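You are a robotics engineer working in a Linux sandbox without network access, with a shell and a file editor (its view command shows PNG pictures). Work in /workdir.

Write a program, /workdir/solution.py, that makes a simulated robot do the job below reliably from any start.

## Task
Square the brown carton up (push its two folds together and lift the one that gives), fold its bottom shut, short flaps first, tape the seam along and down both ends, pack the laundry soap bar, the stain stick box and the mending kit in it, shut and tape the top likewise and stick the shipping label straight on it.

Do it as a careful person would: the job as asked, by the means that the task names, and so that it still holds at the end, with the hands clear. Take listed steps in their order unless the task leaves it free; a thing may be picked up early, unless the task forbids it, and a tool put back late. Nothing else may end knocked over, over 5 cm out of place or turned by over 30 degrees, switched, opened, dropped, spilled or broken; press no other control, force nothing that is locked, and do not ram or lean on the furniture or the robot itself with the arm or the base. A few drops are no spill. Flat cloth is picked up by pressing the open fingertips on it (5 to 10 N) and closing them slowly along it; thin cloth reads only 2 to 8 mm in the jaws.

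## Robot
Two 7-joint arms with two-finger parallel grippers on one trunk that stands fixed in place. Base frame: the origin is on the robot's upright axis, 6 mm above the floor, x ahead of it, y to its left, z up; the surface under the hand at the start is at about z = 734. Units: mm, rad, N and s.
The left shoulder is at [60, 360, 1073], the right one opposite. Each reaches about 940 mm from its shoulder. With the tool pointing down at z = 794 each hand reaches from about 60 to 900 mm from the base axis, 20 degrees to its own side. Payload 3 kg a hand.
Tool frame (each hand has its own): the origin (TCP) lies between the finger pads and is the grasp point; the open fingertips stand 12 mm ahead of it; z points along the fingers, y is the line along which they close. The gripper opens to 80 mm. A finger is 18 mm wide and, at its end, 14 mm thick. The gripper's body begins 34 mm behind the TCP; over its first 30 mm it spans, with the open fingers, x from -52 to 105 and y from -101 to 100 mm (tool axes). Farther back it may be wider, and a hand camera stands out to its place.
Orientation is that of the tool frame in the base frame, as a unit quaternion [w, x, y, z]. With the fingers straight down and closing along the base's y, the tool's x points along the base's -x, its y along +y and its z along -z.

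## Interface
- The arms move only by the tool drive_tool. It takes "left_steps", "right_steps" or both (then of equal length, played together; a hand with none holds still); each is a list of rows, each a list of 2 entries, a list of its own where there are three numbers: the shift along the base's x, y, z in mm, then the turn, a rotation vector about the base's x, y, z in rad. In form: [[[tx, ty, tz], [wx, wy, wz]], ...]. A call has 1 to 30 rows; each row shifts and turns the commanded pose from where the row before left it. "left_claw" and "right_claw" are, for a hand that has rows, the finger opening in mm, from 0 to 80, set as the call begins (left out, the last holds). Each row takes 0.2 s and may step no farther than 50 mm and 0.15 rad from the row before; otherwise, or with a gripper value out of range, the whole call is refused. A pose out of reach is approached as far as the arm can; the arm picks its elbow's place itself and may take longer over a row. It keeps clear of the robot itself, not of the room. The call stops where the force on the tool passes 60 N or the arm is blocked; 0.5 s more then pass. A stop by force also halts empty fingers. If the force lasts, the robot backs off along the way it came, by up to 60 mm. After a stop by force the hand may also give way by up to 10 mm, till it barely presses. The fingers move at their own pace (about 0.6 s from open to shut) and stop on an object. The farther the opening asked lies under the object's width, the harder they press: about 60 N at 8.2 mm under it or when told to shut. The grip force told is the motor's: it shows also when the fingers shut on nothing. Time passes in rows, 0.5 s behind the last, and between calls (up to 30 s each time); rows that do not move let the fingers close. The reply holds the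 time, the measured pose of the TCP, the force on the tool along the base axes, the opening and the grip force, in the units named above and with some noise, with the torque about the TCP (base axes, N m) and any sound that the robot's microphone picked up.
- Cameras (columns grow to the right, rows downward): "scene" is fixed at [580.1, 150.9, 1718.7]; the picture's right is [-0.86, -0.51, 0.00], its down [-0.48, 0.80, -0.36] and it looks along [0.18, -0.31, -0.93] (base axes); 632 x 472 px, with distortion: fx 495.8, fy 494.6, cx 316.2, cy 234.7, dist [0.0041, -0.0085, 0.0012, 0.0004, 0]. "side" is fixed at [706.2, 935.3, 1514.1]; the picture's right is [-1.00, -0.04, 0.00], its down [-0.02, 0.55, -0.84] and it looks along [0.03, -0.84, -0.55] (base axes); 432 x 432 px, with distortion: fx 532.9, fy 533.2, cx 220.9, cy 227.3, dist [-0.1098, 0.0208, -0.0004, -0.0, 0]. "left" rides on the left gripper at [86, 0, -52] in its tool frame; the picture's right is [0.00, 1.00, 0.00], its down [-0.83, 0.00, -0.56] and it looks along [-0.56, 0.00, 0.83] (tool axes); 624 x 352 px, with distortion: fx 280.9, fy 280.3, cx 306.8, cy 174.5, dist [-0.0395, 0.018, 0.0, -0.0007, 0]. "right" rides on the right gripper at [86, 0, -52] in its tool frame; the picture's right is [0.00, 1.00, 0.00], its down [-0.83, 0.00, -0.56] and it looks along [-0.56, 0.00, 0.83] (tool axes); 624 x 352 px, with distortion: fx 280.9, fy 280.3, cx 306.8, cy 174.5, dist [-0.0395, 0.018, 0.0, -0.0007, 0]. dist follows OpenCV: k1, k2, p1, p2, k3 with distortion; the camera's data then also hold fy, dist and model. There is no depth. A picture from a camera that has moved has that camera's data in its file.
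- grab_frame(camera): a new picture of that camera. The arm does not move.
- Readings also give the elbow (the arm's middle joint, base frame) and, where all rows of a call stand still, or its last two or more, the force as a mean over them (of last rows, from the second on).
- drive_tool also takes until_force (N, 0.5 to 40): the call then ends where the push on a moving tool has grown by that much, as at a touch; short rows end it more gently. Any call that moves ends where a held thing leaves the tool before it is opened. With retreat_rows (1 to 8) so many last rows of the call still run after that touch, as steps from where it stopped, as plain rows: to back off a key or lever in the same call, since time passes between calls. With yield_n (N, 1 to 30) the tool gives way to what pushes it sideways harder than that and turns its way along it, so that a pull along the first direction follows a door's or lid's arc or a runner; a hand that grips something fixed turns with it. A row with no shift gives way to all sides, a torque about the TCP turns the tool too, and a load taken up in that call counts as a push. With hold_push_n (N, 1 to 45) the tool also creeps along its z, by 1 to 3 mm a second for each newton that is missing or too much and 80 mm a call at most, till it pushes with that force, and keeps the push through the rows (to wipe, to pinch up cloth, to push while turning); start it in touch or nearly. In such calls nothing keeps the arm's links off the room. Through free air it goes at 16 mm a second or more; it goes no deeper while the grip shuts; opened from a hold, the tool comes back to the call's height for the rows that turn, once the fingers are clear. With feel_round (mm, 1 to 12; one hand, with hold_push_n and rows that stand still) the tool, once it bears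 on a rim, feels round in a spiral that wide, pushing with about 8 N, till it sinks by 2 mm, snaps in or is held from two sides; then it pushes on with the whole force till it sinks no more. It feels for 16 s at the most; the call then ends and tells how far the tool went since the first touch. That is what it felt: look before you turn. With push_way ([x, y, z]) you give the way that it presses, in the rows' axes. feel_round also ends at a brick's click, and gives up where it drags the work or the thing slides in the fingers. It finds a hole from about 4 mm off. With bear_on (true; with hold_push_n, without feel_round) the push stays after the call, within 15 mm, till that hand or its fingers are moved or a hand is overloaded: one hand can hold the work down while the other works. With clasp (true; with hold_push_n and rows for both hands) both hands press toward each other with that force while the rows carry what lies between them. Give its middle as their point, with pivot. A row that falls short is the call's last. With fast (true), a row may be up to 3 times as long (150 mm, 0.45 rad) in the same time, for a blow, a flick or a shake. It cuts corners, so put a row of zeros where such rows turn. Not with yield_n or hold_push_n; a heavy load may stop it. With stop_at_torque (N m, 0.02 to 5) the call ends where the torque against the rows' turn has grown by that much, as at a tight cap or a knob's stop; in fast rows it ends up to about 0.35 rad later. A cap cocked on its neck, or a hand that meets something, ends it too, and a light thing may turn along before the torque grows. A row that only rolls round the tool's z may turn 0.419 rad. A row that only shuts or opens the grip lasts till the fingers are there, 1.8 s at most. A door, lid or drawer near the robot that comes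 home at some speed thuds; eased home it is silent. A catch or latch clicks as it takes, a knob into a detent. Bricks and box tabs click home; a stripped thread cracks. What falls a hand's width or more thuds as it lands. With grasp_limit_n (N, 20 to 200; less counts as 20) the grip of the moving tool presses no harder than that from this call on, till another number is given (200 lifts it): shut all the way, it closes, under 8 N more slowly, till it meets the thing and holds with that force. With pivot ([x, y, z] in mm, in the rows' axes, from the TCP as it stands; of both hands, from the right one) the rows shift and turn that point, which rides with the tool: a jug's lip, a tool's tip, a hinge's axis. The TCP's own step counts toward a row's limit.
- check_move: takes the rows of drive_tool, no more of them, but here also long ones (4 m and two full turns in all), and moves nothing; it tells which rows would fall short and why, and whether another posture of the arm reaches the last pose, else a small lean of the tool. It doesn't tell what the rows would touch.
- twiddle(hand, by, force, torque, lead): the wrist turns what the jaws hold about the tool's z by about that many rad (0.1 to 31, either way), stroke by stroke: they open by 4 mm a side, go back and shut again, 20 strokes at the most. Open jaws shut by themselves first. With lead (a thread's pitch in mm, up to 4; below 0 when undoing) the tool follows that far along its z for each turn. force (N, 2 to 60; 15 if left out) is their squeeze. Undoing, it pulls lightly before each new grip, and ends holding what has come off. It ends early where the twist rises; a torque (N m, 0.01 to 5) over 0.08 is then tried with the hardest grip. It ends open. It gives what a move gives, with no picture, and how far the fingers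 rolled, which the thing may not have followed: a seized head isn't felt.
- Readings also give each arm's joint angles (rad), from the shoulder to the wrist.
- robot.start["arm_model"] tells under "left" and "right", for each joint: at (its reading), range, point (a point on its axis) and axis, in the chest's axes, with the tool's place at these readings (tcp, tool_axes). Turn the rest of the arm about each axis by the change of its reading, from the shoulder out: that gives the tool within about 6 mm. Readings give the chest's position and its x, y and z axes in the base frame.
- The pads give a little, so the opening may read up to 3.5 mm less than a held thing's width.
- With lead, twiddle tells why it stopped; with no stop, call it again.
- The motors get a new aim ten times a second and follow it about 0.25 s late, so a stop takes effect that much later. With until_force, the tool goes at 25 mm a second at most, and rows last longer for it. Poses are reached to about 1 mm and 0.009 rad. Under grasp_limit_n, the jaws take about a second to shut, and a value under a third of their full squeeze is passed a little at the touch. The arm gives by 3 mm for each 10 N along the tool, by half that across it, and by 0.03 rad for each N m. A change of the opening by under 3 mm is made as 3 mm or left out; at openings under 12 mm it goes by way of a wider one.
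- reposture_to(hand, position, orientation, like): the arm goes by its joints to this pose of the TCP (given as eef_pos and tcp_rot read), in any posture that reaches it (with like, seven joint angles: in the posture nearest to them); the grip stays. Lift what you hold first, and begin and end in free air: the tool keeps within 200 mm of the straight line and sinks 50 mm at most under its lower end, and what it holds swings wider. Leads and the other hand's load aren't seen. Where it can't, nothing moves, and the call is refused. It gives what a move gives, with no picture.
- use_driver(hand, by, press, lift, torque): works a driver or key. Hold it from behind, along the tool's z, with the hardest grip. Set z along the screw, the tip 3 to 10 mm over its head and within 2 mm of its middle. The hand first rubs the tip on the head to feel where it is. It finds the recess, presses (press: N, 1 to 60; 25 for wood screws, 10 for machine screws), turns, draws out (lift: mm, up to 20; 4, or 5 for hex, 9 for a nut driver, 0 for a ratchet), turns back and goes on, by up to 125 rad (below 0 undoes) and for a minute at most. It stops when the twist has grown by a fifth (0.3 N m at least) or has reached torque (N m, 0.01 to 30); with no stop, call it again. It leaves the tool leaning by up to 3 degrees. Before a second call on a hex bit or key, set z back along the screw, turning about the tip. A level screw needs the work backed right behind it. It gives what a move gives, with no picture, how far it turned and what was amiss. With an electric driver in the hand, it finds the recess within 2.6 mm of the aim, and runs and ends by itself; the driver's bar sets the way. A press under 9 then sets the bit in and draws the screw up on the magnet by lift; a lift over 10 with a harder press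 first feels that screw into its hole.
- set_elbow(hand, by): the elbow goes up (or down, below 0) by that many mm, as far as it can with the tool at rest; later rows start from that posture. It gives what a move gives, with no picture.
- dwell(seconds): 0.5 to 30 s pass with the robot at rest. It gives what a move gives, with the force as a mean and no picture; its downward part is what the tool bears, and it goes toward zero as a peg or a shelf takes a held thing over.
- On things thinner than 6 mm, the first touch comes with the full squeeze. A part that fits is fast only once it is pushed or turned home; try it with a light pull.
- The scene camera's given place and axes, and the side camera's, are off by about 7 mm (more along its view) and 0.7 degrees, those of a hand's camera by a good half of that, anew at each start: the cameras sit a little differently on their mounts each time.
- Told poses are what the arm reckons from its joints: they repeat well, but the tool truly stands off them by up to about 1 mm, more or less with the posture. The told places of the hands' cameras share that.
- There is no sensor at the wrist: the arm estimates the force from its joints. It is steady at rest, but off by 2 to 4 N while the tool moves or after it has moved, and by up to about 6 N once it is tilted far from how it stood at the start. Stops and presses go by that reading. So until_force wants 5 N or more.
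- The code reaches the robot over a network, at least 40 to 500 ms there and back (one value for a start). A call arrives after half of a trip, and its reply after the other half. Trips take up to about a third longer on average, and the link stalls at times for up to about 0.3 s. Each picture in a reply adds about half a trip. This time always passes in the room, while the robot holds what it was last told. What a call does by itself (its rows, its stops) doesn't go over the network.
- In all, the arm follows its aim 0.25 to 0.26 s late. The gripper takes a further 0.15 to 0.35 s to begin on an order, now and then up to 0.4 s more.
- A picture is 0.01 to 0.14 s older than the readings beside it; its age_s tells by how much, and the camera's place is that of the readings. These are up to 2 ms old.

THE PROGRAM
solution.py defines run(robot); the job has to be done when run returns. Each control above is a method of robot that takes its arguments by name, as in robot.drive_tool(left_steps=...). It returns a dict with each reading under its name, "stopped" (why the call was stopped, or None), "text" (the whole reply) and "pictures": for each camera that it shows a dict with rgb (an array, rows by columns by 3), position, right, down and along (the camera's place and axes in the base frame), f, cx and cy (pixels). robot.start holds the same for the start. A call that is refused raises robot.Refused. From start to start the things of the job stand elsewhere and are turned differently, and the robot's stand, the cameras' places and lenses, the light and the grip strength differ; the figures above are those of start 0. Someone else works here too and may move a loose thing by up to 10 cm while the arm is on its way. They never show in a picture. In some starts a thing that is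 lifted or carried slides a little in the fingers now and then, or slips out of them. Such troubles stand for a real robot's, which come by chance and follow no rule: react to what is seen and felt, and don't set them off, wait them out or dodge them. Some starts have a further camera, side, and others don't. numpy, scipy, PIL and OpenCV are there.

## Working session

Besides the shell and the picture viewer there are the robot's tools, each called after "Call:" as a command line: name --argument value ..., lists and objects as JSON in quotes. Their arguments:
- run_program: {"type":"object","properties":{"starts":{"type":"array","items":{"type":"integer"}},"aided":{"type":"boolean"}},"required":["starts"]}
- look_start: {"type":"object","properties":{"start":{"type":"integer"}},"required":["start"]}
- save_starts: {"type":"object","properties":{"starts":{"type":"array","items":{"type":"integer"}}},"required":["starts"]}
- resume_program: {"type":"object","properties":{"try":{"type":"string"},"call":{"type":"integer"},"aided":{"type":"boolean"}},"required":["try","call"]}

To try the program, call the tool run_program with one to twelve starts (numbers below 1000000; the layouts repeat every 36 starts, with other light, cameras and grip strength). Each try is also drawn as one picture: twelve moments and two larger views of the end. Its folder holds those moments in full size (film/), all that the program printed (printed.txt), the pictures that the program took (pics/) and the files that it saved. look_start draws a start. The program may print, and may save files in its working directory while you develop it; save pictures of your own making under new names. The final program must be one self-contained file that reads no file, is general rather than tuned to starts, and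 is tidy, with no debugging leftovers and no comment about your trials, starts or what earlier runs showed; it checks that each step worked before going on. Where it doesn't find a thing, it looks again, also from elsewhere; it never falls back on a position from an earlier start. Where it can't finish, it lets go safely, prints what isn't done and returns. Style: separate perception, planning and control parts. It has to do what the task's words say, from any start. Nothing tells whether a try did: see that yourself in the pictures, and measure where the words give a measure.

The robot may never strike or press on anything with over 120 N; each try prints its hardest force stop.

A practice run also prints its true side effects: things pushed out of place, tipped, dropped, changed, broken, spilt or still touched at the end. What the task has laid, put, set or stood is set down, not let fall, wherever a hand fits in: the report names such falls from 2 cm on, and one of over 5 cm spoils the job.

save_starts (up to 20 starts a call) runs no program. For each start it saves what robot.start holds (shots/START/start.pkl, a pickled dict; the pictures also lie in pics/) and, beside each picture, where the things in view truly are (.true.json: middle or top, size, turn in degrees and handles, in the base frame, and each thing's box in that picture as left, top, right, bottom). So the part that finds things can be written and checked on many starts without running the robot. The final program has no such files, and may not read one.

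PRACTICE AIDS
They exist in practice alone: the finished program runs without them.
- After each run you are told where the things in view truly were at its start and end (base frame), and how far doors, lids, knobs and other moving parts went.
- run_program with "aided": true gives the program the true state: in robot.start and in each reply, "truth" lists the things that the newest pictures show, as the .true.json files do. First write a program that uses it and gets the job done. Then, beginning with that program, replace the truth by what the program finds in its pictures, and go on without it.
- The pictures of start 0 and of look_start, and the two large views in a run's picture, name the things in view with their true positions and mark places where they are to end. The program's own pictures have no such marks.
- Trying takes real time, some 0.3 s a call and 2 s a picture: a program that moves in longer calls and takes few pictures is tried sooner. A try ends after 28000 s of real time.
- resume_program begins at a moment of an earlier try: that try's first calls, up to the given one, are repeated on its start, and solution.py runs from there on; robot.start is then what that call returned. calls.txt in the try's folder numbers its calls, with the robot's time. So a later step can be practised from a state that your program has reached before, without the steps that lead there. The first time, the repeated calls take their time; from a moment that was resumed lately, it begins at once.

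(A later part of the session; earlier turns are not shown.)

```bash
cd /workdir && cat src/25_plan.py
```

```text
# ----------------------------------------------------------------------------
# Planning II: reach, clearance, and the choice of places and grips
# ----------------------------------------------------------------------------

NO_LOAD = np.zeros((0, 4))

# Poses that a hand (or, with no hand, a thing) goes through; load holds balls (x, y, z, radius) that go along.
Stroke = namedtuple("Stroke", "hand poses gap load", defaults=(80, NO_LOAD))
Plan = namedtuple("Plan", "option strokes")

HAND_BALLS = np.array(
    [(0, y, -59, 22) for y in range(-80, 81, 20)] + [(0, y, -80, 30) for y in range(-72, 73, 36)]
    + [(x, y, -47, 10) for x in (-10, 10) for y in (-91, 91)]
    + [(-40, y, z, 13) for y in (-6, 6) for z in (-58, -72)]
    + [(95, 0, -69, 19), (60, 0, -82, 12), (-50, -50, -130, 18)] + [(0, 0, z, 44) for z in (-140, -175, -210, -240)], float)
GUN_BALLS = vec((39, 9, 29, 58), (100, -35, 29, 32), (135, -42, 29, 32), (-135, -18, 29, 22))
LABEL_BALLS = vec((-20, 0, 45, 25), (20, 0, 45, 25), (-20, 0, 90, 30), (20, 0, 90, 30))


def finger_balls(gap):
    return np.array([(0, side * (gap / 2 + out), z, radius) for side in (1, -1)
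                     for out, z, radius in ((7, 4, 9), (8, -9, 9.5), (12, -25, 13))])


def carried(balls, pose):
    return np.c_[pose(balls[:, :3]), balls[:, 3]]


def edge_balls(size, bottom):
    """Points along the edges of a box whose middle lies over the origin."""
    corners = block(*[(-side / 2, side / 2) for side in size[:2]], (bottom, bottom + size[2]))
    points = np.vstack([np.linspace(a, b, int(np.linalg.norm(b - a) / 25) + 2)
                        for a, b in itertools.combinations(corners, 2) if np.count_nonzero(a - b) == 1])
    return np.c_[points, np.full(len(points), 3.)]


class Box(namedtuple("Box", "pose low high rounding", defaults=(0,))):
    def distance(self, points):
        def outside(beyond):
            return np.linalg.norm(np.maximum(beyond, 0), axis=-1) + np.minimum(beyond.max(-1), 0)

        local = self.pose.local(points)
        beyond = np.maximum(self.low - local, local - self.high)
        return outside(np.stack([outside(beyond[..., :2]) - self.rounding, beyond[..., 2]], -1))


class Scene:
    """What is known of the table and the things on it."""

    def __init__(self):
        self.table = 740.
        self.top = None
        self.poses = {}
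        self.shapes = {name: [(size * (-.5, -.5, 0), size * (.5, .5, 1))] for name, size in GOODS.items()}
        self.shapes[CARTON] = [((-HALF_TUBE, RIGHT_FOLD, 0), (HALF_TUBE, LEFT_FOLD, 14))]
        self.shapes[GUN] = [((-153, -30, 0), (0, -6, 47)), (GUN_HUB * (1, 1, 0), GUN_HUB, 54), ((50, -63, 0), (154, -18, 58))]
        self.shapes[LABEL] = [((-33, -60, 0), (85, 60, FEEDER_HEIGHT)), ((-57, -38, 70), (0, 38, 77))]

    def set_carton(self, pose, size):
        self.poses[CARTON] = pose
        self.shapes[CARTON] = [(np.multiply(size, (-.5, -.5, 0)), np.multiply(size, (.5, .5, 1)))]

    def obstacles(self, *without):
        boxes = [Box(pose, *shape) for name, pose in self.poses.items() if name not in without + (BOARD,)
                 for shape in self.shapes[name]]
        if BOARD in self.poses:
            boxes.append(Box(self.poses[BOARD] @ Pose(0 * X, turn(Y * rad(23))), (0, -240, -50), (150, 240, 310)))
        return boxes

    def carton_walls(self, pose):
        return [Box(pose @ flat(0, 0, 0, yaw), low, (HALF_LONG, HALF_WIDE, OPEN_HEIGHT)) for yaw in (0, np.pi)
                for low in ((HALF_LONG - 4, -HALF_WIDE, 0), (-HALF_LONG, HALF_WIDE - 4, 0))]

    def overhang(self, pose, size):
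        """How far a corner of that footprint reaches over the table's edge; below 0 where none does."""
        corners = pose(block((-size[0] / 2, size[0] / 2), (-size[1] / 2, size[1] / 2), [0]))
        return -min(cv2.pointPolygonTest(self.top, (x, y), True) for x, y, _ in corners)


class Arm:
    """The kinematics of one arm, for many postures at once."""

    EASY = vec(.2, -.1, .1, 2.2, 0, 1, 0)

    def __init__(self, start, hand):
        model, chest = start["arm_model"][hand], Pose(start["chest position"], np.array(start["chest axes"]).T)
        self.zero = np.array(model["at"])
        self.low, self.high = np.array(model["range"]).T
        self.points, self.axes = chest(model["point"]), np.array([chest.R @ unit(axis) for axis in model["axis"]])
        self.tool = chest @ Pose(model["tcp"], np.array(model["tool_axes"]).T)
        self.crosses = np.array([np.cross(np.eye(3), axis) for axis in self.axes])

    def forward(self, joints):
        """The tool's places and rotations, and a point on each joint's axis with that axis."""
        rotation, shift = np.tile(np.eye(3), (len(joints), 1, 1)), np.zeros((len(joints), 3))
        points, ways = np.empty((2, len(joints), 7, 3))
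        for k, cross in enumerate(self.crosses):
            points[:, k], ways[:, k] = rotation @ self.points[k] + shift, rotation @ self.axes[k]
            angle = (joints[:, k] - self.zero[k])[:, None, None]
            rotation = rotation @ (np.eye(3) + np.sin(angle) * cross + (1 - np.cos(angle)) * (cross @ cross))
            shift = points[:, k] - rotation @ self.points[k]
        return rotation @ self.tool.p + shift, rotation @ self.tool.R, points, ways

    def solve(self, places, rotations, joints, rounds):
        """Postures for the poses, found from the given ones, and their slack; the last joint is left free."""
        middle, half = (self.low + self.high) / 2, (self.high - self.low) / 2
        for left in range(rounds, -1, -1):
            tool, rotation, points, ways = self.forward(joints)
            miss = np.c_[(places - tool) / 300, rotvec(rotations @ rotation.transpose(0, 2, 1))]
            if not left:
                break
            rates = np.concatenate([np.cross(ways, tool[:, None] - points) / 300, ways], 2)
            jacobian = rates.transpose(0, 2, 1)
            ease = .4 * ((joints - middle) / half) ** 7 * (1, 1, 1, 1, 1, 1, 0) + .03 * (joints - self.EASY) * (1, 1, 1, 0, 0, 0, 0)
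            ease = -ease[..., None] * (left > 4)
            step = (ease + rates @ np.linalg.solve(jacobian @ rates + 2e-3 * np.eye(6), miss[..., None] - jacobian @ ease))[..., 0]
            joints = joints + step / np.maximum(1, np.abs(step).max(1, keepdims=True) / .35)
            joints[:, :6] = np.clip(joints[:, :6], self.low[:6], self.high[:6])
        slack = np.minimum(joints - self.low - (0, 0, 0, .25, 0, 0, 0), self.high - joints)[:, :6].min(1)
        return joints, np.where(300 * np.linalg.norm(miss, axis=1) < 3, slack, -1)

    def roll_to(self, rotations, joints):
        """The postures with their last joint turned as near to the rotations as it can bring them."""
        _, rotation, _, ways = self.forward(joints)
        rest = Rotation.from_matrix(rotations @ rotation.transpose(0, 2, 1)).as_quat()
        return joints + np.outer(wrap(2 * np.arctan2(np.sum(rest[:, :3] * ways[:, 6], 1), rest[:, 3])), np.eye(7)[6])

    def follow(self, places, rotations):
        """Postures along each of several ways, and the least slack to a joint's limit on each."""
        postures, slack = self._follow_from(self.EASY, places, rotations)
        for twist in (1.5, -1.5):
            tight = np.flatnonzero(slack < .15)
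            if len(tight):
                others, gained = self._follow_from(self.EASY + twist * np.eye(7)[4], places[tight], rotations[tight])
                better = gained > slack[tight] + .1
                postures[tight[better]], slack[tight[better]] = others[better], gained[better]
        return postures, slack

    def _follow_from(self, seed, places, rotations):
        joints, postures, slacks = np.tile(seed, (len(places), 1)), [], []
        for k in range(places.shape[1]):
            joints, slack = self.solve(places[:, k], rotations[:, k], self.roll_to(rotations[:, k], joints), 14 if k else 30)
            postures.append(joints)
            slacks.append(slack)
        postures = np.stack(postures, 1)
        roll = postures[:, :, 6]
        off_middle = (roll.min(1) + roll.max(1) - self.low[6] - self.high[6]) / 2
        roll += (wrap(off_middle) - off_middle)[:, None]
        return postures, np.min(slacks + [roll.min(1) - self.low[6], self.high[6] - roll.max(1)], 0)

    def wrist_balls(self, joints):
        """The middles of balls, 56 mm in radius, that fill the wrist and the forearm."""
        _, _, points, ways = self.forward(joints.reshape(-1, 7))
        wrist = [points[:, 4] + off * ways[:, 5] for off in (30, -15, -55, -90)]
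        forearm = [points[:, 4] + part * (points[:, 3] - points[:, 4]) for part in (.25, .5, .75, 1)]
        return np.stack(wrist + forearm, 1).reshape(*joints.shape[:-1], -1, 3)


def stacked(ways):
    return np.array([[pose.p for pose in way] for way in ways]), np.array([[pose.R for pose in way] for way in ways])


def shortfall(value, wanted):
    """A cost that grows as a value falls short of what is wanted, without bound below 0."""
    return np.where(value > 0, 3 * np.maximum(1 - value / wanted, 0) ** 2, np.inf)


class Planner:
    """Chooses, among the ways of doing a step, one within reach and clear of the other things."""

    TUBE = vec(2 * HALF_TUBE, 2 * HALF_LONG, 2 * HALF_WIDE)
    STANDING = vec(2 * HALF_LONG, 2 * HALF_WIDE, OPEN_HEIGHT)

    def __init__(self, start, scene):
        self.arms = {hand: Arm(start, hand) for hand in HANDS}
        self.scene = scene

    def _room(self, centres, radii, obstacles, floor=True):
        gaps = [box.distance(centres) for box in obstacles] + [centres[..., 2] - self.scene.table + (20 if floor else 1e3)]
        return (np.min(gaps, 0) - radii).min(-1)

    def _hand_room(self, stroke, places, rotations, obstacles, floor=True):
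        """The clearance of a hand and its load at each of the poses."""
        def centres(balls):
            return places[..., None, :] + balls[:, :3] @ np.swapaxes(rotations, -1, -2)

        if stroke.hand is None:
            return self._room(centres(stroke.load), stroke.load[:, 3], obstacles, floor=False)
        light = np.r_[finger_balls(stroke.gap), stroke.load]
        return np.minimum(self._room(centres(light), light[:, 3], obstacles, floor=False),
                          self._room(centres(HAND_BALLS), HAND_BALLS[:, 3], obstacles, floor))

    def _arm_cost(self, strokes, obstacles):
        arm = self.arms[strokes[0].hand]
        postures, slack = arm.follow(*stacked([stroke.poses for stroke in strokes]))
        return shortfall(slack - .03, .4) + shortfall(self._room(arm.wrist_balls(postures), 62, obstacles).min(1), 25)

    def choose(self, options, strokes_of, obstacles, cost_of=lambda option: 0, room=20, least=0):
        """The option that costs least, counting tight clearance and tight reach, as a plan; or None."""
        options = list(options)
        costs = np.array([cost_of(option) for option in options], float)
        plans = {k: strokes_of(options[k]) for k in np.flatnonzero(np.isfinite(costs))}

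        def charge(batch, cost_of_strokes):
            for number in range(len(plans[batch[0]])):
                batch = [k for k in batch if np.isfinite(costs[k])]
                if batch:
                    costs[batch] += cost_of_strokes([plans[k][number] for k in batch])

        def hand_cost(strokes):
            ways = stacked([stroke.poses for stroke in strokes])
            return shortfall(self._hand_room(strokes[0], *ways, obstacles).min(1) - least, room)

        if plans:
            charge(list(plans), hand_cost)
        order, done, best = np.argsort(costs), 0, np.inf
        while done < len(order) and costs[order[done]] < best - .3:
            charge(order[done:done + 150], lambda strokes: self._arm_cost(strokes, obstacles) if strokes[0].hand else 0)
            done += 150
            best = costs[order[:done]].min()
        if not np.isfinite(best):
            return None
        winner = order[np.argmin(costs[order[:done]])]
        return Plan(options[winner], plans[winner])

    def route(self, stroke, start, joints, obstacles):
        """A way up, across and down to the stroke's first pose, and the posture wanted before going down."""
        arm, goal = self.arms[stroke.hand], stroke.poses[0]
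        wanted = arm.follow(*stacked([stroke.poses]))[0][0, 0]
        parts = np.r_[0, 0, np.linspace(0, 1, 13), 1, 1]
        seeds = joints + np.outer(parts, wanted - joints)
        rotations = arm.forward(seeds)[1]
        rotations[:3], rotations[-3:] = start.R, goal.R
        lifts = np.arange(0, 401, 25.)
        places = np.tile(start.p + np.outer(parts, goal.p - start.p), (len(lifts), 1, 1))
        places[:, 2:-2, 2] = np.maximum(places[:, 2:-2, 2], min(start.p[2], goal.p[2]) + lifts[:, None])
        places[:, [1, -2]] = (places[:, [0, -1]] + places[:, [2, -3]]) / 2
        postures, slack = arm.solve(places.reshape(-1, 3), np.tile(rotations, (len(lifts), 1, 1)), np.tile(seeds, (len(lifts), 1)), 20)
        postures, slack = postures.reshape(len(lifts), -1, 7), slack.reshape(len(lifts), -1)
        room = np.minimum(self._hand_room(stroke, places, rotations, obstacles), self._room(arm.wrist_balls(postures), 56, obstacles))
        room = np.minimum(room, places[..., 2] - self.scene.table - FINGERTIP)
        sweep = np.linalg.norm((goal.p - start.p)[:2]) + 100 * np.linalg.norm(rotvec(goal.R @ start.R.T))
        needed = np.minimum(30, np.minimum(room[0, 0] + .3 * sweep * parts, room[0, -1] + .3 * sweep * (1 - parts)))
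        cost = lifts / 400 + np.maximum(needed - room, 0).max(1) / 15 + np.maximum(-room, 0).max(1) + 3 * (slack < 0).sum(1)
        best = np.argmin(cost)
        return [Pose(p, R) for p, R in zip(places[best, 2:-2], rotations[2:-2])], postures[best, -3]

    def viewpoint(self, hand, target, azimuths, pitch, distance, obstacles):
        """A stroke to where the hand's camera sees the target, or None; earlier azimuths are preferred."""
        plan = self.choose(itertools.product(range(len(azimuths)), (0, 12, -12, 24), (1, 1.2, 1.45)),
                           lambda o: [Stroke(hand, [viewing(target, azimuths[o[0]], pitch + o[1], distance * o[2])])],
                           obstacles, lambda o: o[0] / 4 + abs(o[1]) / 30 + 2 * o[2], room=50)
        return plan and plan.strokes[0]

    def table_touch(self, is_bare):
        """Where a hand can feel the table's height."""
        spots = [pose for pose in self._places([0], (200, 400), 40)
                 if self.scene.overhang(pose, (70, 70)) < 0 and is_bare(pose(block((-25, 0, 25), (-25, 0, 25), [0])))]
        return self.choose(itertools.product(HANDS, spots), lambda o: [Stroke(o[0], [pressing(o[1].p, 0)], 14)],
                           self.scene.obstacles(), lambda o: self._distance(o[0], o[1].p) / 500, least=12)

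    def flat_carton_press(self, shift):
        """The press on the flat carton by which it is drawn along the table."""
        carton = self.scene.poses[CARTON]
        return self.choose(itertools.product(HANDS, range(-120, 61, 30)),
                           lambda o: [Stroke(o[0], [carton @ pressing(vec(0, -60, 14) + part * shift, o[1]) for part in (0, 1)], 50)],
                           self.scene.obstacles(CARTON), lambda o: abs(o[1]) / 200)

    def _squaring_strokes(self, carton, x, slide):
        stages = [raising(x, 2, slide, 16)] + [raising(x, angle, slide) for angle in (15, 33, 45, 60, 75, 90)]
        over = (carton + carton.R @ (-Y * slide)) @ racking(135)
        return [Stroke("left", [carton @ stage["left"] for stage in stages], 36),
                Stroke("right", [carton @ stage["right"] for stage in stages] + [over])]

    def squaring(self, shifts, without=()):
        """How far the flat carton is shifted first, where the hands push its folds, and how far it slides as it opens."""
        carton = self.scene.poses[CARTON]
        sheet, middle = vec(2 * HALF_TUBE, LEFT_FOLD - RIGHT_FOLD, 0), Pose(Y * (LEFT_FOLD + RIGHT_FOLD) / 2)

        def strokes_of(option):
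            shift, x, slide = option
            tube = carton @ Pose(shift - Y * slide)
            return ([Stroke(None, [carton @ Pose(part * shift) @ middle for part in (.5, 1)], load=edge_balls(sheet - (10, 10, 0), 10))]
                    + self._squaring_strokes(carton @ Pose(shift), x, slide)
                    + self._tumble_strokes(tube, tube, self.TUBE, *self.TUBE_GRIPS[0]))

        def cost_of(option):
            shift, x, slide = option
            pose = carton @ Pose(shift)
            shifting = 1 + np.linalg.norm(shift) / 150 + shortfall(80 - self.scene.overhang(pose @ middle, sheet), 50)
            return abs(x) / 40 + slide / 150 + (shifting if shift.any() else 0)

        return self.choose(itertools.product(shifts, (0, -12, 12), (100, 130, 160)), strokes_of,
                           self.scene.obstacles(CARTON, *without), cost_of, room=10, least=5)

    def making_room(self):
        """The fewest loose things that have to be moved aside for squaring, and the plan for squaring then."""
        shifts = [vec(x, y, 0) for x in range(-120, 41, 20) for y in range(-60, 21, 10)]
        for count in range(5):
            for without in itertools.combinations((GUN, *GOODS), count):
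                plan = self.squaring(shifts, without)
                if plan:
                    return without, plan
        raise Failure("there is no room to square the carton")

    def room_left_by(self, name, pose, strokes):
        """The clearance that a thing at that pose leaves to the strokes."""
        boxes = [Box(pose, *shape) for shape in self.scene.shapes[name]]
        return min(self._hand_room(stroke, *stacked([stroke.poses]), boxes, floor=False).min() for stroke in strokes)

    def _places(self, yaws, reach=(120, 150), pitch=30):
        """Poses on the table round the carton's present place."""
        x, y, _ = self.scene.poses[CARTON].p
        return [flat(x + dx, y + dy, self.scene.table, rad(yaw)) for dx in np.arange(-reach[0], reach[0] + 1, pitch)
                for dy in np.arange(-reach[1], reach[1] + 1, pitch) for yaw in yaws]

    def _place_cost(self, pose, size):
        return (shortfall(22 - self.scene.overhang(pose, size), 35)
                + np.linalg.norm(pose.p - self.scene.poses[CARTON].p) / 600)

    def _footprint(self, *poses):
        return Stroke(None, poses, load=edge_balls(self.STANDING * (1, 1, 0), 20))

    def _distance(self, hand, point):
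        return np.linalg.norm((point - self.arms[hand].points[1])[:2])

    def short_flap_facing(self, hand, pose):
        """A hand that has far to reach turns its camera away, so as to lean toward the robot."""
        return -1 if self._distance(hand, pose(X * SIDE[hand] * 130)) > 690 else 1

    def _short_flap_strokes(self, pose, height):
        return [Stroke(hand, [pose @ on_short_flap(hand, self.short_flap_facing(hand, pose), height, angle)
                              for angle in (-20, 90, 165)]) for hand in HANDS]

    def _tumble_strokes(self, start, goal, size, way, contact, roll):
        middles = tumbling(start, goal, size, way, 0)[::2]
        grip = Pose(contact, turn(Y * rad(roll)))
        return [Stroke(None, middles[1:], load=edge_balls(size, -size[2] / 2))] + [
            Stroke(hand, [middle @ grip @ clasping(hand, size[1] / 2 + off)
                          for middle, off in zip(middles[:1] + middles + middles[-1:], (20, 0, 0, 0, 0, 20))], 30)
            for hand in HANDS]

    TUBE_GRIPS = [(1, vec(-22, 0, 50), -45), (1, vec(-25, 0, 55), -75)]

    def standing_up(self):
        """How the tube is clasped by its end walls and where it is stood, bottom up."""
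        tube = self.scene.poses[CARTON]

        def strokes_of(option):
            return (self._tumble_strokes(tube, option[0], self.TUBE, *option[1:])
                    + self._short_flap_strokes(option[0] @ flat(0, 0, 0, np.pi / 2), OPEN_HEIGHT))

        goals = self._places((-10, 0, 15, 30), (80, 80), 40) + [tube]
        return self.choose([(goal, *grip) for goal in goals for grip in self.TUBE_GRIPS], strokes_of, self.scene.obstacles(CARTON),
                           lambda o: self._place_cost(o[0], self.TUBE[::-1]) + abs(o[0].yaw))

    FLIP_CONTACTS = (vec(-35, 0, 55), vec(-40, 0, 40))

    def flipping(self, half, way=None):
        """One of the two quarter turns, clasped by the long walls, that turn the carton over."""
        start, size = self.scene.poses[CARTON], self.STANDING[::-1] if half else self.STANDING
        goals = self._places((-10, 0, 10), (60, 30)) + [start]
        options = [(goal, sense, self.FLIP_CONTACTS[half] * (sense, 1, 1), roll - 45 * sense)
                   for goal in goals for sense in ([way] if way else (1, -1)) for roll in (-45, -20, 0)]
        return self.choose(options, lambda o: self._tumble_strokes(start, o[0], size, *o[1:]),
                           self.scene.obstacles(CARTON), lambda o: self._place_cost(o[0], size[::-1]))

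    def tape_stroke(self, carton, height, hold):
        way = TAPE_APPROACH + TAPE_UP[-1:] + TAPE_ALONG + TAPE_DOWN[-1:] + TAPE_LEAVE
        poses = [(carton + Z * height) @ gun_at(*station) @ hold for station in way]
        return Stroke("right", poses, 22, carried(GUN_BALLS, hold.inverse()))

    def gun_grip(self):
        """How the gun is held; the plan's option is the hand's pose in the gun's frame."""
        gun = self.scene.poses[GUN]
        holds = {holding_gun(back, lean): lean / 25 for back, lean in ((0, 0), (0, 7), (0, 13), (22, 22), (26, 32))}
        return self.choose(holds, lambda hold: [Stroke("right", [gun @ hold + Z * up for up in (90, 0, 150)], 56)],
                           self.scene.obstacles(GUN), holds.get)

    def taping_place(self, height):
        """Where the carton stands, seam toward the robot, to have its long flaps shut and taped."""
        hold, grip = self.gun_grip_apart()

        def strokes_of(pose):
            strokes = [self._footprint(pose), self.tape_stroke(pose, height, hold),
                       Stroke("left", [pose @ straddling(height), pose @ steadying(height)])]
            strokes += [Stroke(hand, [pose @ on_long_flap(hand, height, angle) for angle in (-20, 95)], 60) for hand in HANDS]
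            if height == OPEN_HEIGHT:
                return strokes + self._tumble_strokes(pose, flat(*pose.p, 0), self.STANDING, 1, self.FLIP_CONTACTS[0], -65)[1:]
            return strokes + [Stroke("left", [(pose + Z * height) @ step for step in laying(0)[::7]], 0)]

        def cost_of(pose):
            return self._place_cost(pose, self.STANDING) + shortfall(self._room_beside(pose, height + 50, grip), 20)

        return self.choose(self._places((-10, 0, 10, 20, 30, 40)), strokes_of, self.scene.obstacles(CARTON), cost_of)

    def gun_grip_apart(self):
        carton = self.scene.poses.pop(CARTON)
        plan = self.gun_grip()
        self.scene.poses[CARTON] = carton
        if plan is None:
            raise Failure("the tape gun is out of reach")
        return plan.option, plan.strokes[0]

    def _room_beside(self, carton, height, stroke):
        box = Box(carton, (-HALF_LONG, -HALF_WIDE, 0), (HALF_LONG, HALF_WIDE, height))
        return self._hand_room(stroke, *stacked([stroke.poses]), [box]).min()

    def packing_place(self):
        """Where the open carton stands to be packed and have its short flaps folded, and which hand packs."""
        goods = [self.scene.poses[name].p + 20 * Z for name in GOODS if name in self.scene.poses]

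        def strokes_of(option):
            pose, hand = option
            return ([self._footprint(pose)] + self._short_flap_strokes(pose, SHUT_HEIGHT)
                    + [Stroke(hand, [pose @ stowing(name, up) for name in (SOAP, STICK) for up in (200, 0)], 50)])

        def cost_of(option):
            pose, hand = option
            box = Box(pose, -self.STANDING * (.5, .5, 0), self.STANDING * (.5, .5, 1))
            return (self._place_cost(pose, self.STANDING) + abs(pose.yaw - np.pi / 2) / 2
                    + shortfall(770 - self._distance(hand, pose.p), 10) + shortfall(960 - self._distance("left", pose.p), 10)
                    + sum(shortfall(box.distance(good), 170) + max(self._distance(hand, good) - 790, 0) / 150
                          + max(110 - box.distance(good + 150 * unit(self.arms[hand].points[1] - good)), 0) / 100 for good in goods))

        return self.choose(itertools.product(self._places((75, 90, 105, 120)), HANDS), strokes_of, self.scene.obstacles(CARTON), cost_of)

    def turning(self, goal, height):
        """How the carton, pinched by a long flap, is slid and turned to the goal."""
        start, obstacles = self.scene.poses[CARTON], self.scene.obstacles(CARTON)
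        nearer = wrap(goal.yaw - start.yaw, np.pi)

        def way_of(via, angle):
            turned = [flat(*via.p, start.yaw + part * angle) for part in np.linspace(0, 1, 9)]
            return [start] + turned + [Pose(goal.p, turned[-1].R)]

        def strokes_of(option):
            way, hand, side, facing = option
            return [Stroke(hand, [pose @ pinching_flap(side, facing, height) for pose in way], 50)]

        def cost_of(way):
            detour = np.linalg.norm(way[1].p - start.p) + np.linalg.norm(way[1].p - goal.p)
            return detour / 400 + shortfall(60 - max(self.scene.overhang(pose, self.STANDING) for pose in way[1::2]), 60)

        for angle in (nearer, nearer - np.copysign(np.pi, nearer)):
            ways = [way_of(via, angle) for via in self._places([0], (100, 140), 20)]
            plan = self.choose(ways, lambda way: [self._footprint(*way[1:-1])], obstacles, cost_of)
            for hand in ("right", "left") if plan else ():
                pinch = self.choose(itertools.product([plan.option], [hand], (1, -1), (1, -1)), strokes_of, obstacles)
                if pinch:
                    return pinch
        return None

    GRIPS = [(end, lean) for lean in (15, 5) for end in (0, np.pi)]

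    def _grip_stroke(self, hand, name, pose, end, lean):
        grip = pose @ flat(0, 0, 0, end) @ holding_good(name, lean)
        return Stroke(hand, [grip + Z * up for up in (100, 40, 0)], GOODS[name][1] + 12)

    def good_grip(self, hand, name):
        return self.choose(self.GRIPS, lambda o: [self._grip_stroke(hand, name, self.scene.poses[name], *o)],
                           self.scene.obstacles(name), lambda o: -o[1] / 15, room=10, least=4)

    def dragging_free(self, packer, name):
        """How a good that the packing hand cannot take is drawn to where it can."""
        return self._dragging(name, self.GRIPS, lambda pose, grip: [self._grip_stroke(packer, name, pose, *grip)],
                              lambda pose, grip: -grip[1] / 30)

    def dragging_aside(self, name, strokes):
        """How a good is drawn out of the way of the strokes."""
        return self._dragging(name, [None], lambda pose, _: [],
                              lambda pose, _: shortfall(self.room_left_by(name, pose, strokes) - 12, 10))

    def _dragging(self, name, variants, strokes_there, cost_there):
        """Where there is no free way, the good may nudge the other goods along."""
        pose, size = self.scene.poses[name], GOODS[name]
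        outline = edge_balls(size * (1, 1, 0), 10)

        def strokes_of(option):
            shift, variant = option
            return ([Stroke(None, [pose + part * shift for part in np.linspace(.2, 1, 5)], load=outline)]
                    + strokes_there(pose + shift, variant))

        def cost_of(option):
            shift, variant = option
            return np.linalg.norm(shift) / 80 + cost_there(pose + shift, variant) + shortfall(-self.scene.overhang(pose + shift, size), 15)

        def press_of(option):
            hand, yaw, lean, off = option
            spot = pose(off, 0, size[2])
            press = pressing(spot, yaw, sin(lean) * unit((spot - self.arms[hand].points[1]) * (1, 1, 0)))
            return [Stroke(hand, [press + part * plan.option[0] for part in (0, .5, 1)], 14)]

        shifts = [length * vec(cos(way), sin(way), 0) for length in range(30, 241, 30) for way in range(0, 360, 15)]
        presses = list(itertools.product(HANDS, range(-180, 180, 20), (0, 13), (0, -24, 24)))
        for obstacles in (self.scene.obstacles(name), self.scene.obstacles(*GOODS)):
            plan = self.choose(itertools.product(shifts, variants), strokes_of, obstacles, cost_of, room=18)
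            press = plan and self.choose(presses, press_of, obstacles, lambda o: abs(o[1]) / 300 + o[2] / 10 + abs(o[3]) / 30)
            if press:
                return press
        return None

    def label_spot(self, side):
        return self.scene.poses[CARTON] @ Pose((0, side * 44, SHUT_HEIGHT))

    def labelling(self):
        """Which hand peels and lays the label, and how far it is swung aside."""
        def strokes_of(option):
            hand, swing = option
            return [Stroke(hand, [self.scene.poses[LABEL] @ pose for pose in peeling(swing)]
                           + [self.label_spot(1) @ pose for pose in laying(swing)], 24)]

        return self.choose(itertools.product(HANDS, range(-45, 46, 15)), strokes_of, self.scene.obstacles(CARTON, LABEL),
                           lambda o: abs(o[1]) / 60)
```

```bash
cd /workdir && cat src/10_vision.py; cat dev/sq.py; ls runs | tail -5; cat dev/trace.txt
```

```text
# ----------------------------------------------------------------------------
# Perception: pictures, colours, and models fitted to outlines
# ----------------------------------------------------------------------------

TABLE_CHROMA = vec(-.11, -.25)
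HUES = {"table": (68, 146, .09), "brown": (8, 42, .30), "yellow": (42, 64, .33),
        "teal": (152, 197, .25), "blue": (198, 245, .28), "purple": (255, 330, .15)}
EVIDENCE = {
    "card": (-.6, {"table": -1, "yellow": .3, "brown": 1}),
    "blue": (-1, {"blue": 1}),
    "roll": (-.3, {"table": -1, "brown": 1, "blue": .3}),
    "label": (-1, {"white": 1}),
    "feeder": (.3, {"table": -1, "brown": -1, "yellow": -1, "dark": 1}),
    SOAP: (-.4, {"table": -1, "pale": .5, "brown": -.05, "purple": -1, "teal": -1, "yellow": 1}),
    STICK: (-.2, {"table": -1, "pale": .5, "brown": -1, "yellow": -1, "purple": -1, "teal": 1}),
    KIT: (-.2, {"table": -1, "pale": .5, "brown": -1, "yellow": -1, "teal": -1, "purple": 1}),
}

Part = namedtuple("Part", "stuff corners")
Fit = namedtuple("Fit", "values support count")


class View:
    """A picture of a hand camera; mount is that camera's shared error estimate."""

    def __init__(self, picture, mount, gap, chroma=None):
        self.raw = picture["rgb"].astype(np.float32) / 255
        self.told = Pose(picture["position"], np.c_[picture["right"], picture["down"], picture["along"]])
        self.focal = vec(picture["f"], picture.get("fy", picture["f"]))
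        self.centre = vec(picture["cx"], picture["cy"])
        self.dist = vec(*picture.get("dist", [0] * 5))
        self.mount = mount
        self.chroma = self._table_chroma(chroma)
        red, blue = np.exp(TABLE_CHROMA - self.chroma)
        self.rgb = cv2.GaussianBlur(self.raw * np.float32([red, 1, blue]), (0, 0), .8)
        self.seen = self._beside_fingers(gap)
        self.colours = self._classify()
        self._evidence = {}

    def _table_chroma(self, earlier):
        small = cv2.resize(self.raw, None, fx=.25, fy=.25, interpolation=cv2.INTER_AREA).reshape(-1, 3) + .02
        chroma = np.log(small[:, [0, 2]] / small[:, 1:2])
        green = (chroma.sum(1) < -.15) & (chroma[:, 0] < .03) & (small[:, 1] > .2) & (small[:, 1] < .98)
        if green.mean() > .08:
            return np.median(chroma[green], 0)
        return TABLE_CHROMA if earlier is None else earlier

    def _beside_fingers(self, gap):
        seen = np.ones(self.raw.shape[:2], np.uint8)
        for side in (1, -1):
            finger = np.r_[block((-15, 15), (-7, 21), [18]), block((-16, 16), (-6, 36), [-40])] + Y * gap / 2
            outline = self._to_pixels(CAMERA.local(finger * (1, side, 1)))
            cv2.fillConvexPoly(seen, cv2.convexHull(outline.astype(np.int32)), 0)
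        return seen > 0

    def _classify(self):
        hue, saturation, value = cv2.split(cv2.cvtColor(self.rgb, cv2.COLOR_RGB2HSV))
        found = {name: (hue >= low) & (hue < high) & (saturation > least) & (value > .07)
                 for name, (low, high, least) in HUES.items()}
        level = np.median(value[found["table"]]) if found["table"].any() else .6
        found["lit table"] = found["table"] & (value > .55 * level)
        found["dark"] = ~found["table"] & (value < .35 * level)
        found["pale"] = (saturation < .33) & (value > np.where(found["table"], 1.35, .9) * level)
        white = (saturation < .22) & (value > np.where(found["table"], 1.3, .95) * level)
        found["white"] = cv2.morphologyEx(white.astype(np.uint8), cv2.MORPH_CLOSE, np.ones((3, 3))) > 0
        return {name: mask & self.seen for name, mask in found.items()}

    def evidence(self, stuff):
        """For each pixel, from -1 to 1, how much it looks like that stuff."""
        if stuff not in self._evidence:
            other, weights = EVIDENCE[stuff]
            image = np.float32(other) * self.seen
            for colour, weight in weights.items():
                image[self.colours[colour]] = weight
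            self._evidence[stuff] = image
        return self._evidence[stuff]

    @property
    def camera(self):
        return self.told @ Pose(self.mount[:3], turn(self.mount[3:]))

    def _to_pixels(self, points):
        x, y = np.clip(points[:, :2] / np.maximum(points[:, 2:], 1), -3, 3).T
        k1, k2, p1, p2, k3 = self.dist
        r = np.minimum(x * x + y * y, 2.2)
        gain = 1 + r * (k1 + r * (k2 + r * k3))
        bent = np.c_[x * gain + 2 * p1 * x * y + p2 * (r + 2 * x * x), y * gain + 2 * p2 * x * y + p1 * (r + 2 * y * y)]
        return bent * self.focal + self.centre

    def project(self, points):
        points = np.asarray(points, float)
        return self._to_pixels(self.camera.local(points.reshape(-1, 3))).reshape(*points.shape[:-1], 2)

    def on_level(self, pixel, z):
        """The point at height z that shows at that pixel."""
        matrix = np.r_[np.c_[np.diag(self.focal), self.centre], [Z]]
        x, y = cv2.undistortPoints(np.float64([[pixel]]), matrix, self.dist).ravel()
        origin, ray = self.camera.p, self.camera.R @ (x, y, 1)
        return origin + ray * (z - origin[2]) / min(ray[2], -1e-3)

    def at(self, image, points):
        return sample(image, self.project(points))

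    def blobs(self, colour, z, most=3):
        """Where the largest patches of a colour lie, if they are at height z."""
        mask = cv2.morphologyEx(self.colours[colour].astype(np.uint8), cv2.MORPH_OPEN, np.ones((3, 3)))
        _, _, stats, middles = cv2.connectedComponentsWithStats(cv2.dilate(mask, np.ones((5, 5))))
        order = 1 + np.argsort(-stats[1:, cv2.CC_STAT_AREA])[:most]
        return [self.on_level(middles[k], z) for k in order if stats[k, cv2.CC_STAT_AREA] > 90]


def sample(image, pixels):
    spots = np.float32(pixels).reshape(-1, pixels.shape[-2], 2)
    found = cv2.remap(np.float32(image), spots, None, cv2.INTER_LINEAR)
    return found.reshape(pixels.shape[:-1] + image.shape[2:])


def coverage(parts, views):
    """The evidence inside the parts' silhouettes, summed over the views."""
    total = 0.
    for view, stuff in itertools.product(views, {part.stuff for part in parts}):
        image = view.evidence(stuff)
        outlines = [view.project(part.corners) for part in parts if part.stuff == stuff]
        low = np.clip(np.vstack(outlines).min(0), 0, image.shape[::-1]).astype(int)
        high = np.clip(np.vstack(outlines).max(0) + 1, 0, image.shape[::-1]).astype(int)
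        window = image[low[1]:high[1], low[0]:high[0]]
        if window.size:
            mask = np.zeros(window.shape, np.uint8)
            for outline in outlines:
                cv2.fillConvexPoly(mask, cv2.convexHull(np.int32(8 * (outline - low))), 1, shift=3)
            total += cv2.mean(window, mask)[0] * cv2.countNonZero(mask)
    return total


def search(model, guesses, steps, views):
    """The model's values that cover the most evidence, climbing from the best guesses."""
    def score(values):
        return coverage(model(values), views)

    def climb(values):
        best = score(values)
        for scale in (1, .5, .25):
            moves = [sign * scale * move for move in np.diag(steps) if move.any() for sign in (1, -1)]
            for _ in range(20):
                scores = [score(values + move) for move in moves]
                if max(scores) <= best:
                    break
                values, best = values + moves[int(np.argmax(scores))], max(scores)
        return values

    return max(map(climb, sorted(np.array(guesses, float), key=score, reverse=True)[:4]), key=score)


def silhouette(parts, view):
    """Points along the outline: their weights on the corners, pixels, outward normals and stuffs."""
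    pixels = [view.project(part.corners) for part in parts]
    hulls = [cv2.convexHull(np.float32(p), returnPoints=False).ravel() for p in pixels]
    corners = np.vstack([part.corners for part in parts])
    pick = np.split(np.eye(len(corners)), np.cumsum([len(p) for p in pixels])[:-1])
    weights, ways, stuffs = [], [], []
    covered = {part.stuff: np.zeros(view.seen.shape, np.uint8) for part in parts}
    for part, spots, hull, rows in zip(parts, pixels, hulls, pick):
        first = len(weights)
        for a, b in zip(hull, np.roll(hull, -1)):
            count = int(np.clip(np.linalg.norm(spots[b] - spots[a]) / 5, 1, 60))
            for t in (np.arange(count) + .5) / count:
                weights.append((1 - t) * rows[a] + t * rows[b])
                ways.append(unit(part.corners[b] - part.corners[a]))
                stuffs.append(part.stuff)
        outline = view.project(np.array(weights[first:]) @ corners)
        cv2.fillPoly(covered[part.stuff], [np.int32(8 * outline)], 1, shift=3)
    weights, stuffs = np.array(weights), np.array(stuffs)
    spots = view.project(weights @ corners)
    normals = (view.project(weights @ corners + ways) - spots) @ [[0, -1], [1, 0]]
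    normals /= np.linalg.norm(normals, axis=1, keepdims=True) + 1e-9
    keep = sample(view.seen, spots[:, None] + vec(-4, 4)[:, None] * normals[:, None]).min(1) > .99
    for stuff, mask in covered.items():
        keep &= (stuffs != stuff) | (sample(mask, spots + 2.5 * normals) < .01)
    return weights[keep], spots[keep], normals[keep], stuffs[keep]


def find_edges(view, spots, normals, stuffs, reach):
    """Where the stuff ends along each normal, and whether it does so within reach pixels."""
    offsets = np.arange(-reach - 3.5, reach + 4)
    lines = spots[:, None] + offsets[:, None] * normals[:, None]
    profiles = np.zeros(lines.shape[:2])
    for stuff in set(stuffs):
        profiles[stuffs == stuff] = sample(view.evidence(stuff), lines[stuffs == stuff])
    drops = np.lib.stride_tricks.sliding_window_view(profiles, 8, 1) @ vec(1, 1, 1, 1, -1, -1, -1, -1) / 4
    places = np.arange(-reach, reach + 1)
    best = np.argmax(drops - .2 * np.abs(places) / reach, 1)
    rough = spots + places[best, None] * normals
    colours = sample(view.raw, rough[:, None] + np.linspace(-2.5, 2.5, 21)[:, None] * normals[:, None])
    change = colours[:, :1] - colours[:, -1:]
    inside = np.sum((colours - colours[:, -1:]) * change, 2) / (np.sum(change ** 2, 2) + 1e-6)
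    fine = 5.25 * (np.clip(inside, 0, 1).mean(1) - .5)
    return rough + fine[:, None] * normals, drops[np.arange(len(best)), best] > .7


def fit(model, values, spreads, views, reaches=(9, 5, 3)):
    """Fits the model's outline to the edges seen; spreads say how well the values are known."""
    prior = values = np.array(values, float)
    for reach in reaches:
        sightings, total = [], 0
        for view in views:
            weights, spots, normals, stuffs = silhouette(model(values), view)
            total += len(spots)
            if len(spots):
                edges, found = find_edges(view, spots, normals, stuffs, reach)
                sightings.append((view, weights[found], edges[found], normals[found]))

        def misfit(scaled):
            corners = np.vstack([part.corners for part in model(prior + scaled * spreads)])
            gaps = [np.sum((view.project(w @ corners) - e) * n, 1) for view, w, e, n in sightings]
            return np.concatenate([scaled] + [np.sign(gap) * np.sqrt(np.log1p(gap ** 2)) for gap in gaps])

        solved = least_squares(misfit, (values - prior) / spreads, max_nfev=25)
        values = prior + solved.x * spreads
    close = int(np.sum(np.abs(solved.fun[len(values):]) < 1.2))
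    return Fit(values, close / max(total, 1), close)


def placed(parts, values, table):
    pose = flat(values[0], values[1], table, values[2])
    return [Part(part.stuff, pose(part.corners)) for part in parts]


def good_parts(name):
    length, width, height = GOODS[name]
    return [Part(name, block((-length / 2, length / 2), (-width / 2, width / 2), (0, height)))]


def flat_carton_parts():
    def panel(half, left, right):
        return Part("card", np.array([(x, y, z + dz) for x in (-half, half) for y, z in (left, right) for dz in (-2, 2)]))

    return [panel(HALF_TUBE, (118, 2), (-118, 2)), panel(HALF_TUBE - 4, (-122, 2), (-288, 8)),
            panel(HALF_TUBE - 4, (118, 6), (-48, 12)), panel(HALF_TUBE, (-52, 12), (-288, 12)),
            panel(50.5, (LEFT_FOLD, 6), (-50, 12)), panel(50.5, (-50, 12), (RIGHT_FOLD, 12))]


def tube_parts(angle):
    """The opened carton lying on a long wall, its end walls raised to that angle."""
    top = vec(0, -170 * np.cos(angle), 8 + 170 * np.sin(angle))
    long_walls = block((-HALF_TUBE, HALF_TUBE), (-120, 120), [0])
    end_walls = block((4 - HALF_TUBE, HALF_TUBE - 4), (-HALF_LONG, HALF_LONG), [2])
    return [Part("card", np.r_[long_walls, long_walls + top, end_walls, end_walls + top - 4 * Z])]


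def standing_parts(height, skew, long_flaps=(), short_flaps=()):
    """The standing carton up to the height of its shut top, and its raised flaps (angles inward)."""
    shapes = [block((-HALF_LONG, HALF_LONG), (-HALF_WIDE, HALF_WIDE), (0, height - 4))]
    for side, angle in zip((1, -1), long_flaps):
        shapes.append(Pose((0, side * 87, height - 2), turn(X * side * angle))(block((-119, 119), (-2, 2), (0, FLAP))))
    for side, angle in zip((1, -1), short_flaps):
        shapes.append(Pose((side * 122, 0, height - 6), turn(-Y * side * angle))(block((-2, 2), (-83, 83), (0, FLAP))))
    return [Part("card", corners + skew * corners[:, 1:2] * X) for corners in shapes]


GUN_PARTS = [Part("blue", block((-153, -22), (-28, -8), (13, 45))), Part("blue", drum(*GUN_HUB[:2], 37, [GUN_HUB[2]])),
             Part("roll", drum(*GUN_HUB[:2], 53.5, (5, 53)))]
LABEL_PART = Part("label", block((-LABEL_LONG / 2, LABEL_LONG / 2), (-LABEL_WIDE / 2, LABEL_WIDE / 2), [0]))
FEEDER_PARTS = [Part("label", LABEL_PART.corners + Z * FEEDER_HEIGHT),
                Part("feeder", block((-33, 85), (-60, 60), (0, FEEDER_HEIGHT)))]


def locate(parts, guesses, views, table, step=8., least=.45):
    """The pose on the table at which the parts match the views, or None."""
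    def model(values):
        return placed(parts, values, table)

    if not len(guesses):
        return None
    size = np.ptp(np.vstack([part.corners for part in parts]), axis=0).max()
    rough = search(model, guesses, (step, step, 2 * step / size), views)
    found = fit(model, rough, vec(15, 15, .2), views)
    if found.support < least or found.count < 14 or coverage(model(found.values), views) <= 0:
        return None
    return flat(found.values[0], found.values[1], table, found.values[2])


def guesses_at(points, anchor, yaws):
    """Poses at which a thing's point anchor lies at one of the points."""
    return [(*(point - turn(Z * yaw) @ anchor)[:2], yaw) for point in points for yaw in rad(yaws)]


def find_flat_carton(views, table):
    middles = [point for view in views for point in view.blobs("brown", table + 10, 2)]
    guesses = guesses_at(middles, Y * (LEFT_FOLD + RIGHT_FOLD) / 2, np.arange(-45, 46, 15))
    return locate(flat_carton_parts(), guesses, views, table, 20.)


def find_good(name, views, table):
    colour = {SOAP: "yellow", STICK: "teal", KIT: "purple"}[name]
    middles = [point for view in views for point in view.blobs(colour, table + 20)]
    return locate(good_parts(name), guesses_at(middles, 0 * X, np.arange(0, 180, 20)), views, table)


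def find_gun(views, table):
    hubs = [point for view in views for point in view.blobs("blue", table + GUN_HUB[2])]
    return locate(GUN_PARTS, guesses_at(hubs, GUN_HUB, np.arange(-90, 91, 6)), views, table, least=.35)


def find_label(views, table):
    middles = [point for view in views for colour, height in (("white", FEEDER_HEIGHT), ("dark", 45))
               for point in view.blobs(colour, table + height, 5)]
    return locate(FEEDER_PARTS, guesses_at(middles, 0 * X, np.arange(-60, 61, 15)), views, table)


def ground_map(views, colour, points):
    """The share of the views seeing each point that show the colour there."""
    seeing = sum(view.at(view.seen, points) for view in views)
    return sum(view.at(view.colours[colour], points) for view in views) / np.maximum(seeing, 1)


def ground_grid(table):
    return np.stack(np.meshgrid(np.arange(250, 1300, 4.), np.arange(-900, 700, 4.), [table]), -1)[:, :, 0]


def find_table_top(views, table):
    """The convex outline of the table's top as far as it is seen, or None."""
    grid = ground_grid(table)
    top = cv2.morphologyEx(np.uint8(ground_map(views, "lit table", grid) > .3), cv2.MORPH_OPEN, np.ones((9, 9)))
    _, patches, stats, _ = cv2.connectedComponentsWithStats(top)
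    large = (stats[:, cv2.CC_STAT_AREA] > 2500)[patches] & (top > 0)
    return cv2.convexHull(np.float32(grid[large][:, :2])) if large.any() else None


def find_board(views, table):
    """The middle of the foot of the instruction board, x toward its back, or None."""
    grid = ground_grid(table)[::2]
    top = ground_map(views, "table", grid)
    white = ground_map(views, "white", grid) + ground_map(views, "pale", grid) > .5

    def run(mask, first, last):
        return np.all([np.roll(mask, -k, 1) for k in range(first, last)], 0)

    def members(angle):
        depth = points[:, :2] @ (np.cos(angle), np.sin(angle))
        near = np.abs(depth[:, None] - depth) < 7
        return near[np.argmax(near.sum(1))]

    points = grid[run(top > .3, -8, -3) & run(~white, -1, 0) & run(white, 0, 2) & run(top < .2, 2, 30)]
    if len(points) < 15:
        return None
    line = points[max(map(members, rad(np.arange(-40, 41))), key=np.sum)]
    slope = np.polyfit(line[:, 1], line[:, 0], 1)[0]
    return flat(*line.mean(0), -np.arctan(slope))


PARTS = {CARTON: flat_carton_parts(), GUN: GUN_PARTS, LABEL: FEEDER_PARTS, **{name: good_parts(name) for name in GOODS}}


def find(name, views, table):
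    if name in GOODS:
        return find_good(name, views, table)
    return {CARTON: find_flat_carton, GUN: find_gun, LABEL: find_label, BOARD: find_board}[name](views, table)


def in_sight(name, pose, views):
    corners = pose(np.vstack([part.corners for part in PARTS[name]]))
    return any(view.at(view.seen, corners).mean() > .6 for view in views)


def track(name, pose, views):
    """The thing's exact pose if it still lies about where it was, else None."""
    found = fit(lambda values: placed(PARTS[name], values, pose.p[2]), (*pose.p[:2], pose.yaw), vec(3, 3, .05), views)
    return flat(*found.values[:2], pose.p[2], found.values[2]) if found.support > .6 and found.count > 20 else None


def calibrate(views, mounts, carton, table, height_doubt):
    """Fits the cameras' mounts, in place, so that all views agree on the flat carton; gives its pose."""
    def model(values):
        for mount, error in zip(mounts, values[4:].reshape(-1, 6)):
            mount[:] = error
        return placed(PARTS[CARTON], values, values[3])

    spreads = np.r_[15, 15, .1, height_doubt, np.tile((3, 3, 4, .006, .006, .006), len(mounts))]
    values = fit(model, np.r_[carton.p[:2], carton.yaw, table, np.zeros(6 * len(mounts))], spreads, views, (16, 9, 5, 3)).values
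    model(values)
    return flat(values[0], values[1], values[3], values[2])


def fit_tube(views, pose):
    """The opened carton's pose and the angle of its end walls in degrees, or None."""
    def model(values):
        return placed(tube_parts(values[3]), values, pose.p[2])

    guesses = [(*pose(0, y, 0)[:2], pose.yaw, angle) for y in (-40, 0, 40) for angle in rad(np.arange(10, 131, 10))]
    found = fit(model, search(model, guesses, (10, 10, .05, .08), views), vec(15, 15, .1, .2), views)
    if found.support < .5:
        return None
    return flat(*found.values[:2], pose.p[2], found.values[2]), np.degrees(found.values[3])


Standing = namedtuple("Standing", "pose skew long_flaps")


def fit_standing(views, pose, height, long_flaps, short_flaps):
    """The standing carton's pose, how far it is out of square and its long flaps' angles; or None."""
    def model(values):
        return placed(standing_parts(height, values[3], values[4:6], values[6:]), values, pose.p[2])

    flaps = rad([*long_flaps, *short_flaps])
    guess = np.r_[pose.p[:2], wrap(pose.yaw - rad(50), np.pi) + rad(50), 0, flaps]
    rough = search(model, [guess], np.r_[10, 10, .06, 0, np.full(len(flaps), .15)], views)
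    found = fit(model, rough, np.r_[15, 15, .1, .05, np.full(len(flaps), .15)], views)
    if found.support < .5:
        return None
    return Standing(flat(*found.values[:2], pose.p[2], found.values[2]), np.degrees(found.values[3]), np.degrees(found.values[4:6]))
def LL(W,y,z,t,x=0):
    t=rad(t); zz=A(0,-np.sin(t),-np.cos(t)); xx=A(0,-np.cos(t),np.sin(t)); return W.tip(A(x,y,z)-9*xx,zz,x=xx)
def RR(W,y,z,t,x=0):
    t=rad(t); zz=A(0,np.sin(t),-np.cos(t)); yy=A(0,np.cos(t),np.sin(t)); return W.tip(A(x,y,z)+40*yy,zz,y=yy)
def st(W,a,c):
    t=np.clip(a-25,8,56); a=rad(a); d=unit(A(240+170*np.cos(a),170*np.sin(a)))
    return LL(W,120-c+3*np.sin(a)**4,1+17*np.sin(rad(t))-(2*np.sin(rad(t-8)))+max(0,t-50),t),RR(W,-120-170*np.cos(a)-4*np.sin(a)+c*d[0],2+170*np.sin(a)-c*d[1]*.7+4*np.sin(a)**4,15)
def arc(b,W,a0,a1,c0,c1):
    n=int(abs(a1-a0)/2.5)+2
    P=[st(W,a,c) for a,c in zip(np.linspace(a0,a1,n)[1:],np.linspace(c0,c1,n)[1:])]
    b.path(left=[p[0] for p in P],right=[p[1] for p in P],hold=2,tag=str(a1)); angles(b)
def square(b,W):
    b.both(LL(W,127,120,8),RR(W,-297,120,15),left_claw=45,right_claw=80)
    tl,zl,tr,zr=(8,3,15,8)
    b.both(LL(W,127,15,tl),RR(W,-297,20,tr),tag=None)
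    b.both(LL(W,127,zl,tl),RR(W,-297,zr,tr),step=5)
    b.both(LL(W,110,zl,tl),RR(W,-280,zr,tr),step=3)
    arc(b,W,2,15,10,6); arc(b,W,15,30,6,2); arc(b,W,30,60,2,2);  arc(b,W,60,90,2,2)
def look(b,tag=None):
    b.pic('scene',tag and tag+'_sc'); b.pic('side',tag and tag+'_sd'); angles(b)
def clasp_pose(W,s,pt,half,alpha,tilt):
    """s=+1 left. pt=(x,z) contact; alpha: turn about +y; tilt: lean toward camera side"""
    R0=frame(A(0,-s,0),x=Z); Rt=rv(Y*rad(alpha))@R0@rv(Y*rad(-tilt))
    tip=A(pt[0],s*(half+8*abs(np.sin(rad(tilt)))),pt[1])
    return W(tip-12*Rt[:,2]),W.R@Rt
def stand(b,W):
    P=lambda pt,half,a,t: (clasp_pose(W,1,pt,half,a,t),clasp_pose(W,-1,pt,half,a,t))
    def run(L,**kw): b.path(left=[p[0] for p in L],right=[p[1] for p in L],**kw); angles(b)
    run([P((-12,260),170,0,60),P((-12,89),150,0,20)],left_claw=36,right_claw=36)
    run([P((-12,89),130,0,20)]); run([P((-12,89),119,0,20)],step=3,hold=2)
    run([P((-12,200),119,0,0)],step=15)
    run([P((-12,200),119,90,0)])
    run([P((-12,160),119,90,0)]); run([P((-12,147),119,90,0)],step=3,hold=2)
    look(b,'st')
    run([P((-12,147),130,90,0)],step=3); run([P((-12,150),170,90,0),P((-12,340),230,90,0)])
def flap_pose(W,s,y,z,lean=12):
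    zz=A(-np.sin(rad(lean)),0,-np.cos(rad(lean)))
    return W.tip((12,s*(y+47),z),zz,x=(-1,0,0))
def stand_frame(b,table,turn=0):
    """x across (front->back), y along seam to the left wall, then turned"""
    T={t['name']:t for t in b.fresh}; g=lambda n:A(*T['brown carton'+n]['centre'])
    l,r=g(' left wall'),g(' right wall'); o=(l+r)/2; o[2]=table; d=l-r
    return Fr(o,rz(np.arctan2(d[1],d[0])-np.pi/2+turn))
def seam_frame(b,table):
    C=stand_frame(b,table,np.pi/2)
    if C.R[0,0]<0: C.R=rz(np.pi)@C.R
    return C
def fa(a,r): a=rad(a); return (122-r*np.sin(a)+9*np.cos(a),183+r*np.cos(a)+4*np.sin(a))
def long_pose(C,s,a,r,H,x=0,press=0):
    a=rad(a); t=rad(25); zz=A(0,-s*np.sin(t),-np.cos(t)); xx=A(0,s*np.cos(t),-np.sin(t))
    n=A(0,s*np.cos(a),np.sin(a)); d=A(0,-s*np.sin(a),np.cos(a))
    return C.tip(A(x,s*85,H)+r*d+n*(4+8*abs(n@xx)-press),zz,x=xx)
GRASP=A(-40,-18,29); ROLLER=A(141,-50,29)
def gun_frame(b,table):
    t=b.T['blue tape gun']; return Fr(A(t['centre'][0],t['centre'][1],table),rz(rad(t['yaw'])))
def gun_pose(C,x,z,phi,y=0):
    RG=C.R@rv(-Y*rad(phi))@np.c_[-Z,X,-Y]
    return C(x,y,z)+RG@(GRASP-ROLLER),RG@DOWN
def mom(b,h): return fm(b.last[h+'_moment'],2)
def cl(C,s,x,z,half,alpha,tilt):
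    R0=rv(Y*rad(alpha))@frame(A(0,-s,0),x=Z); Rt=R0@rv(Y*rad(-tilt)); e=8*np.sign(tilt)
    return C(A(x,s*half,z)+e*(R0[:,0]-Rt[:,0])-12*Rt[:,2]),C.R@Rt
030_start2
031_start2
032_start2
033_start2
034_start5
find track calibrate fit_tube fit_standing making_room standing_up flipping taping_place packing_place good_grip labelling _touch_table
```

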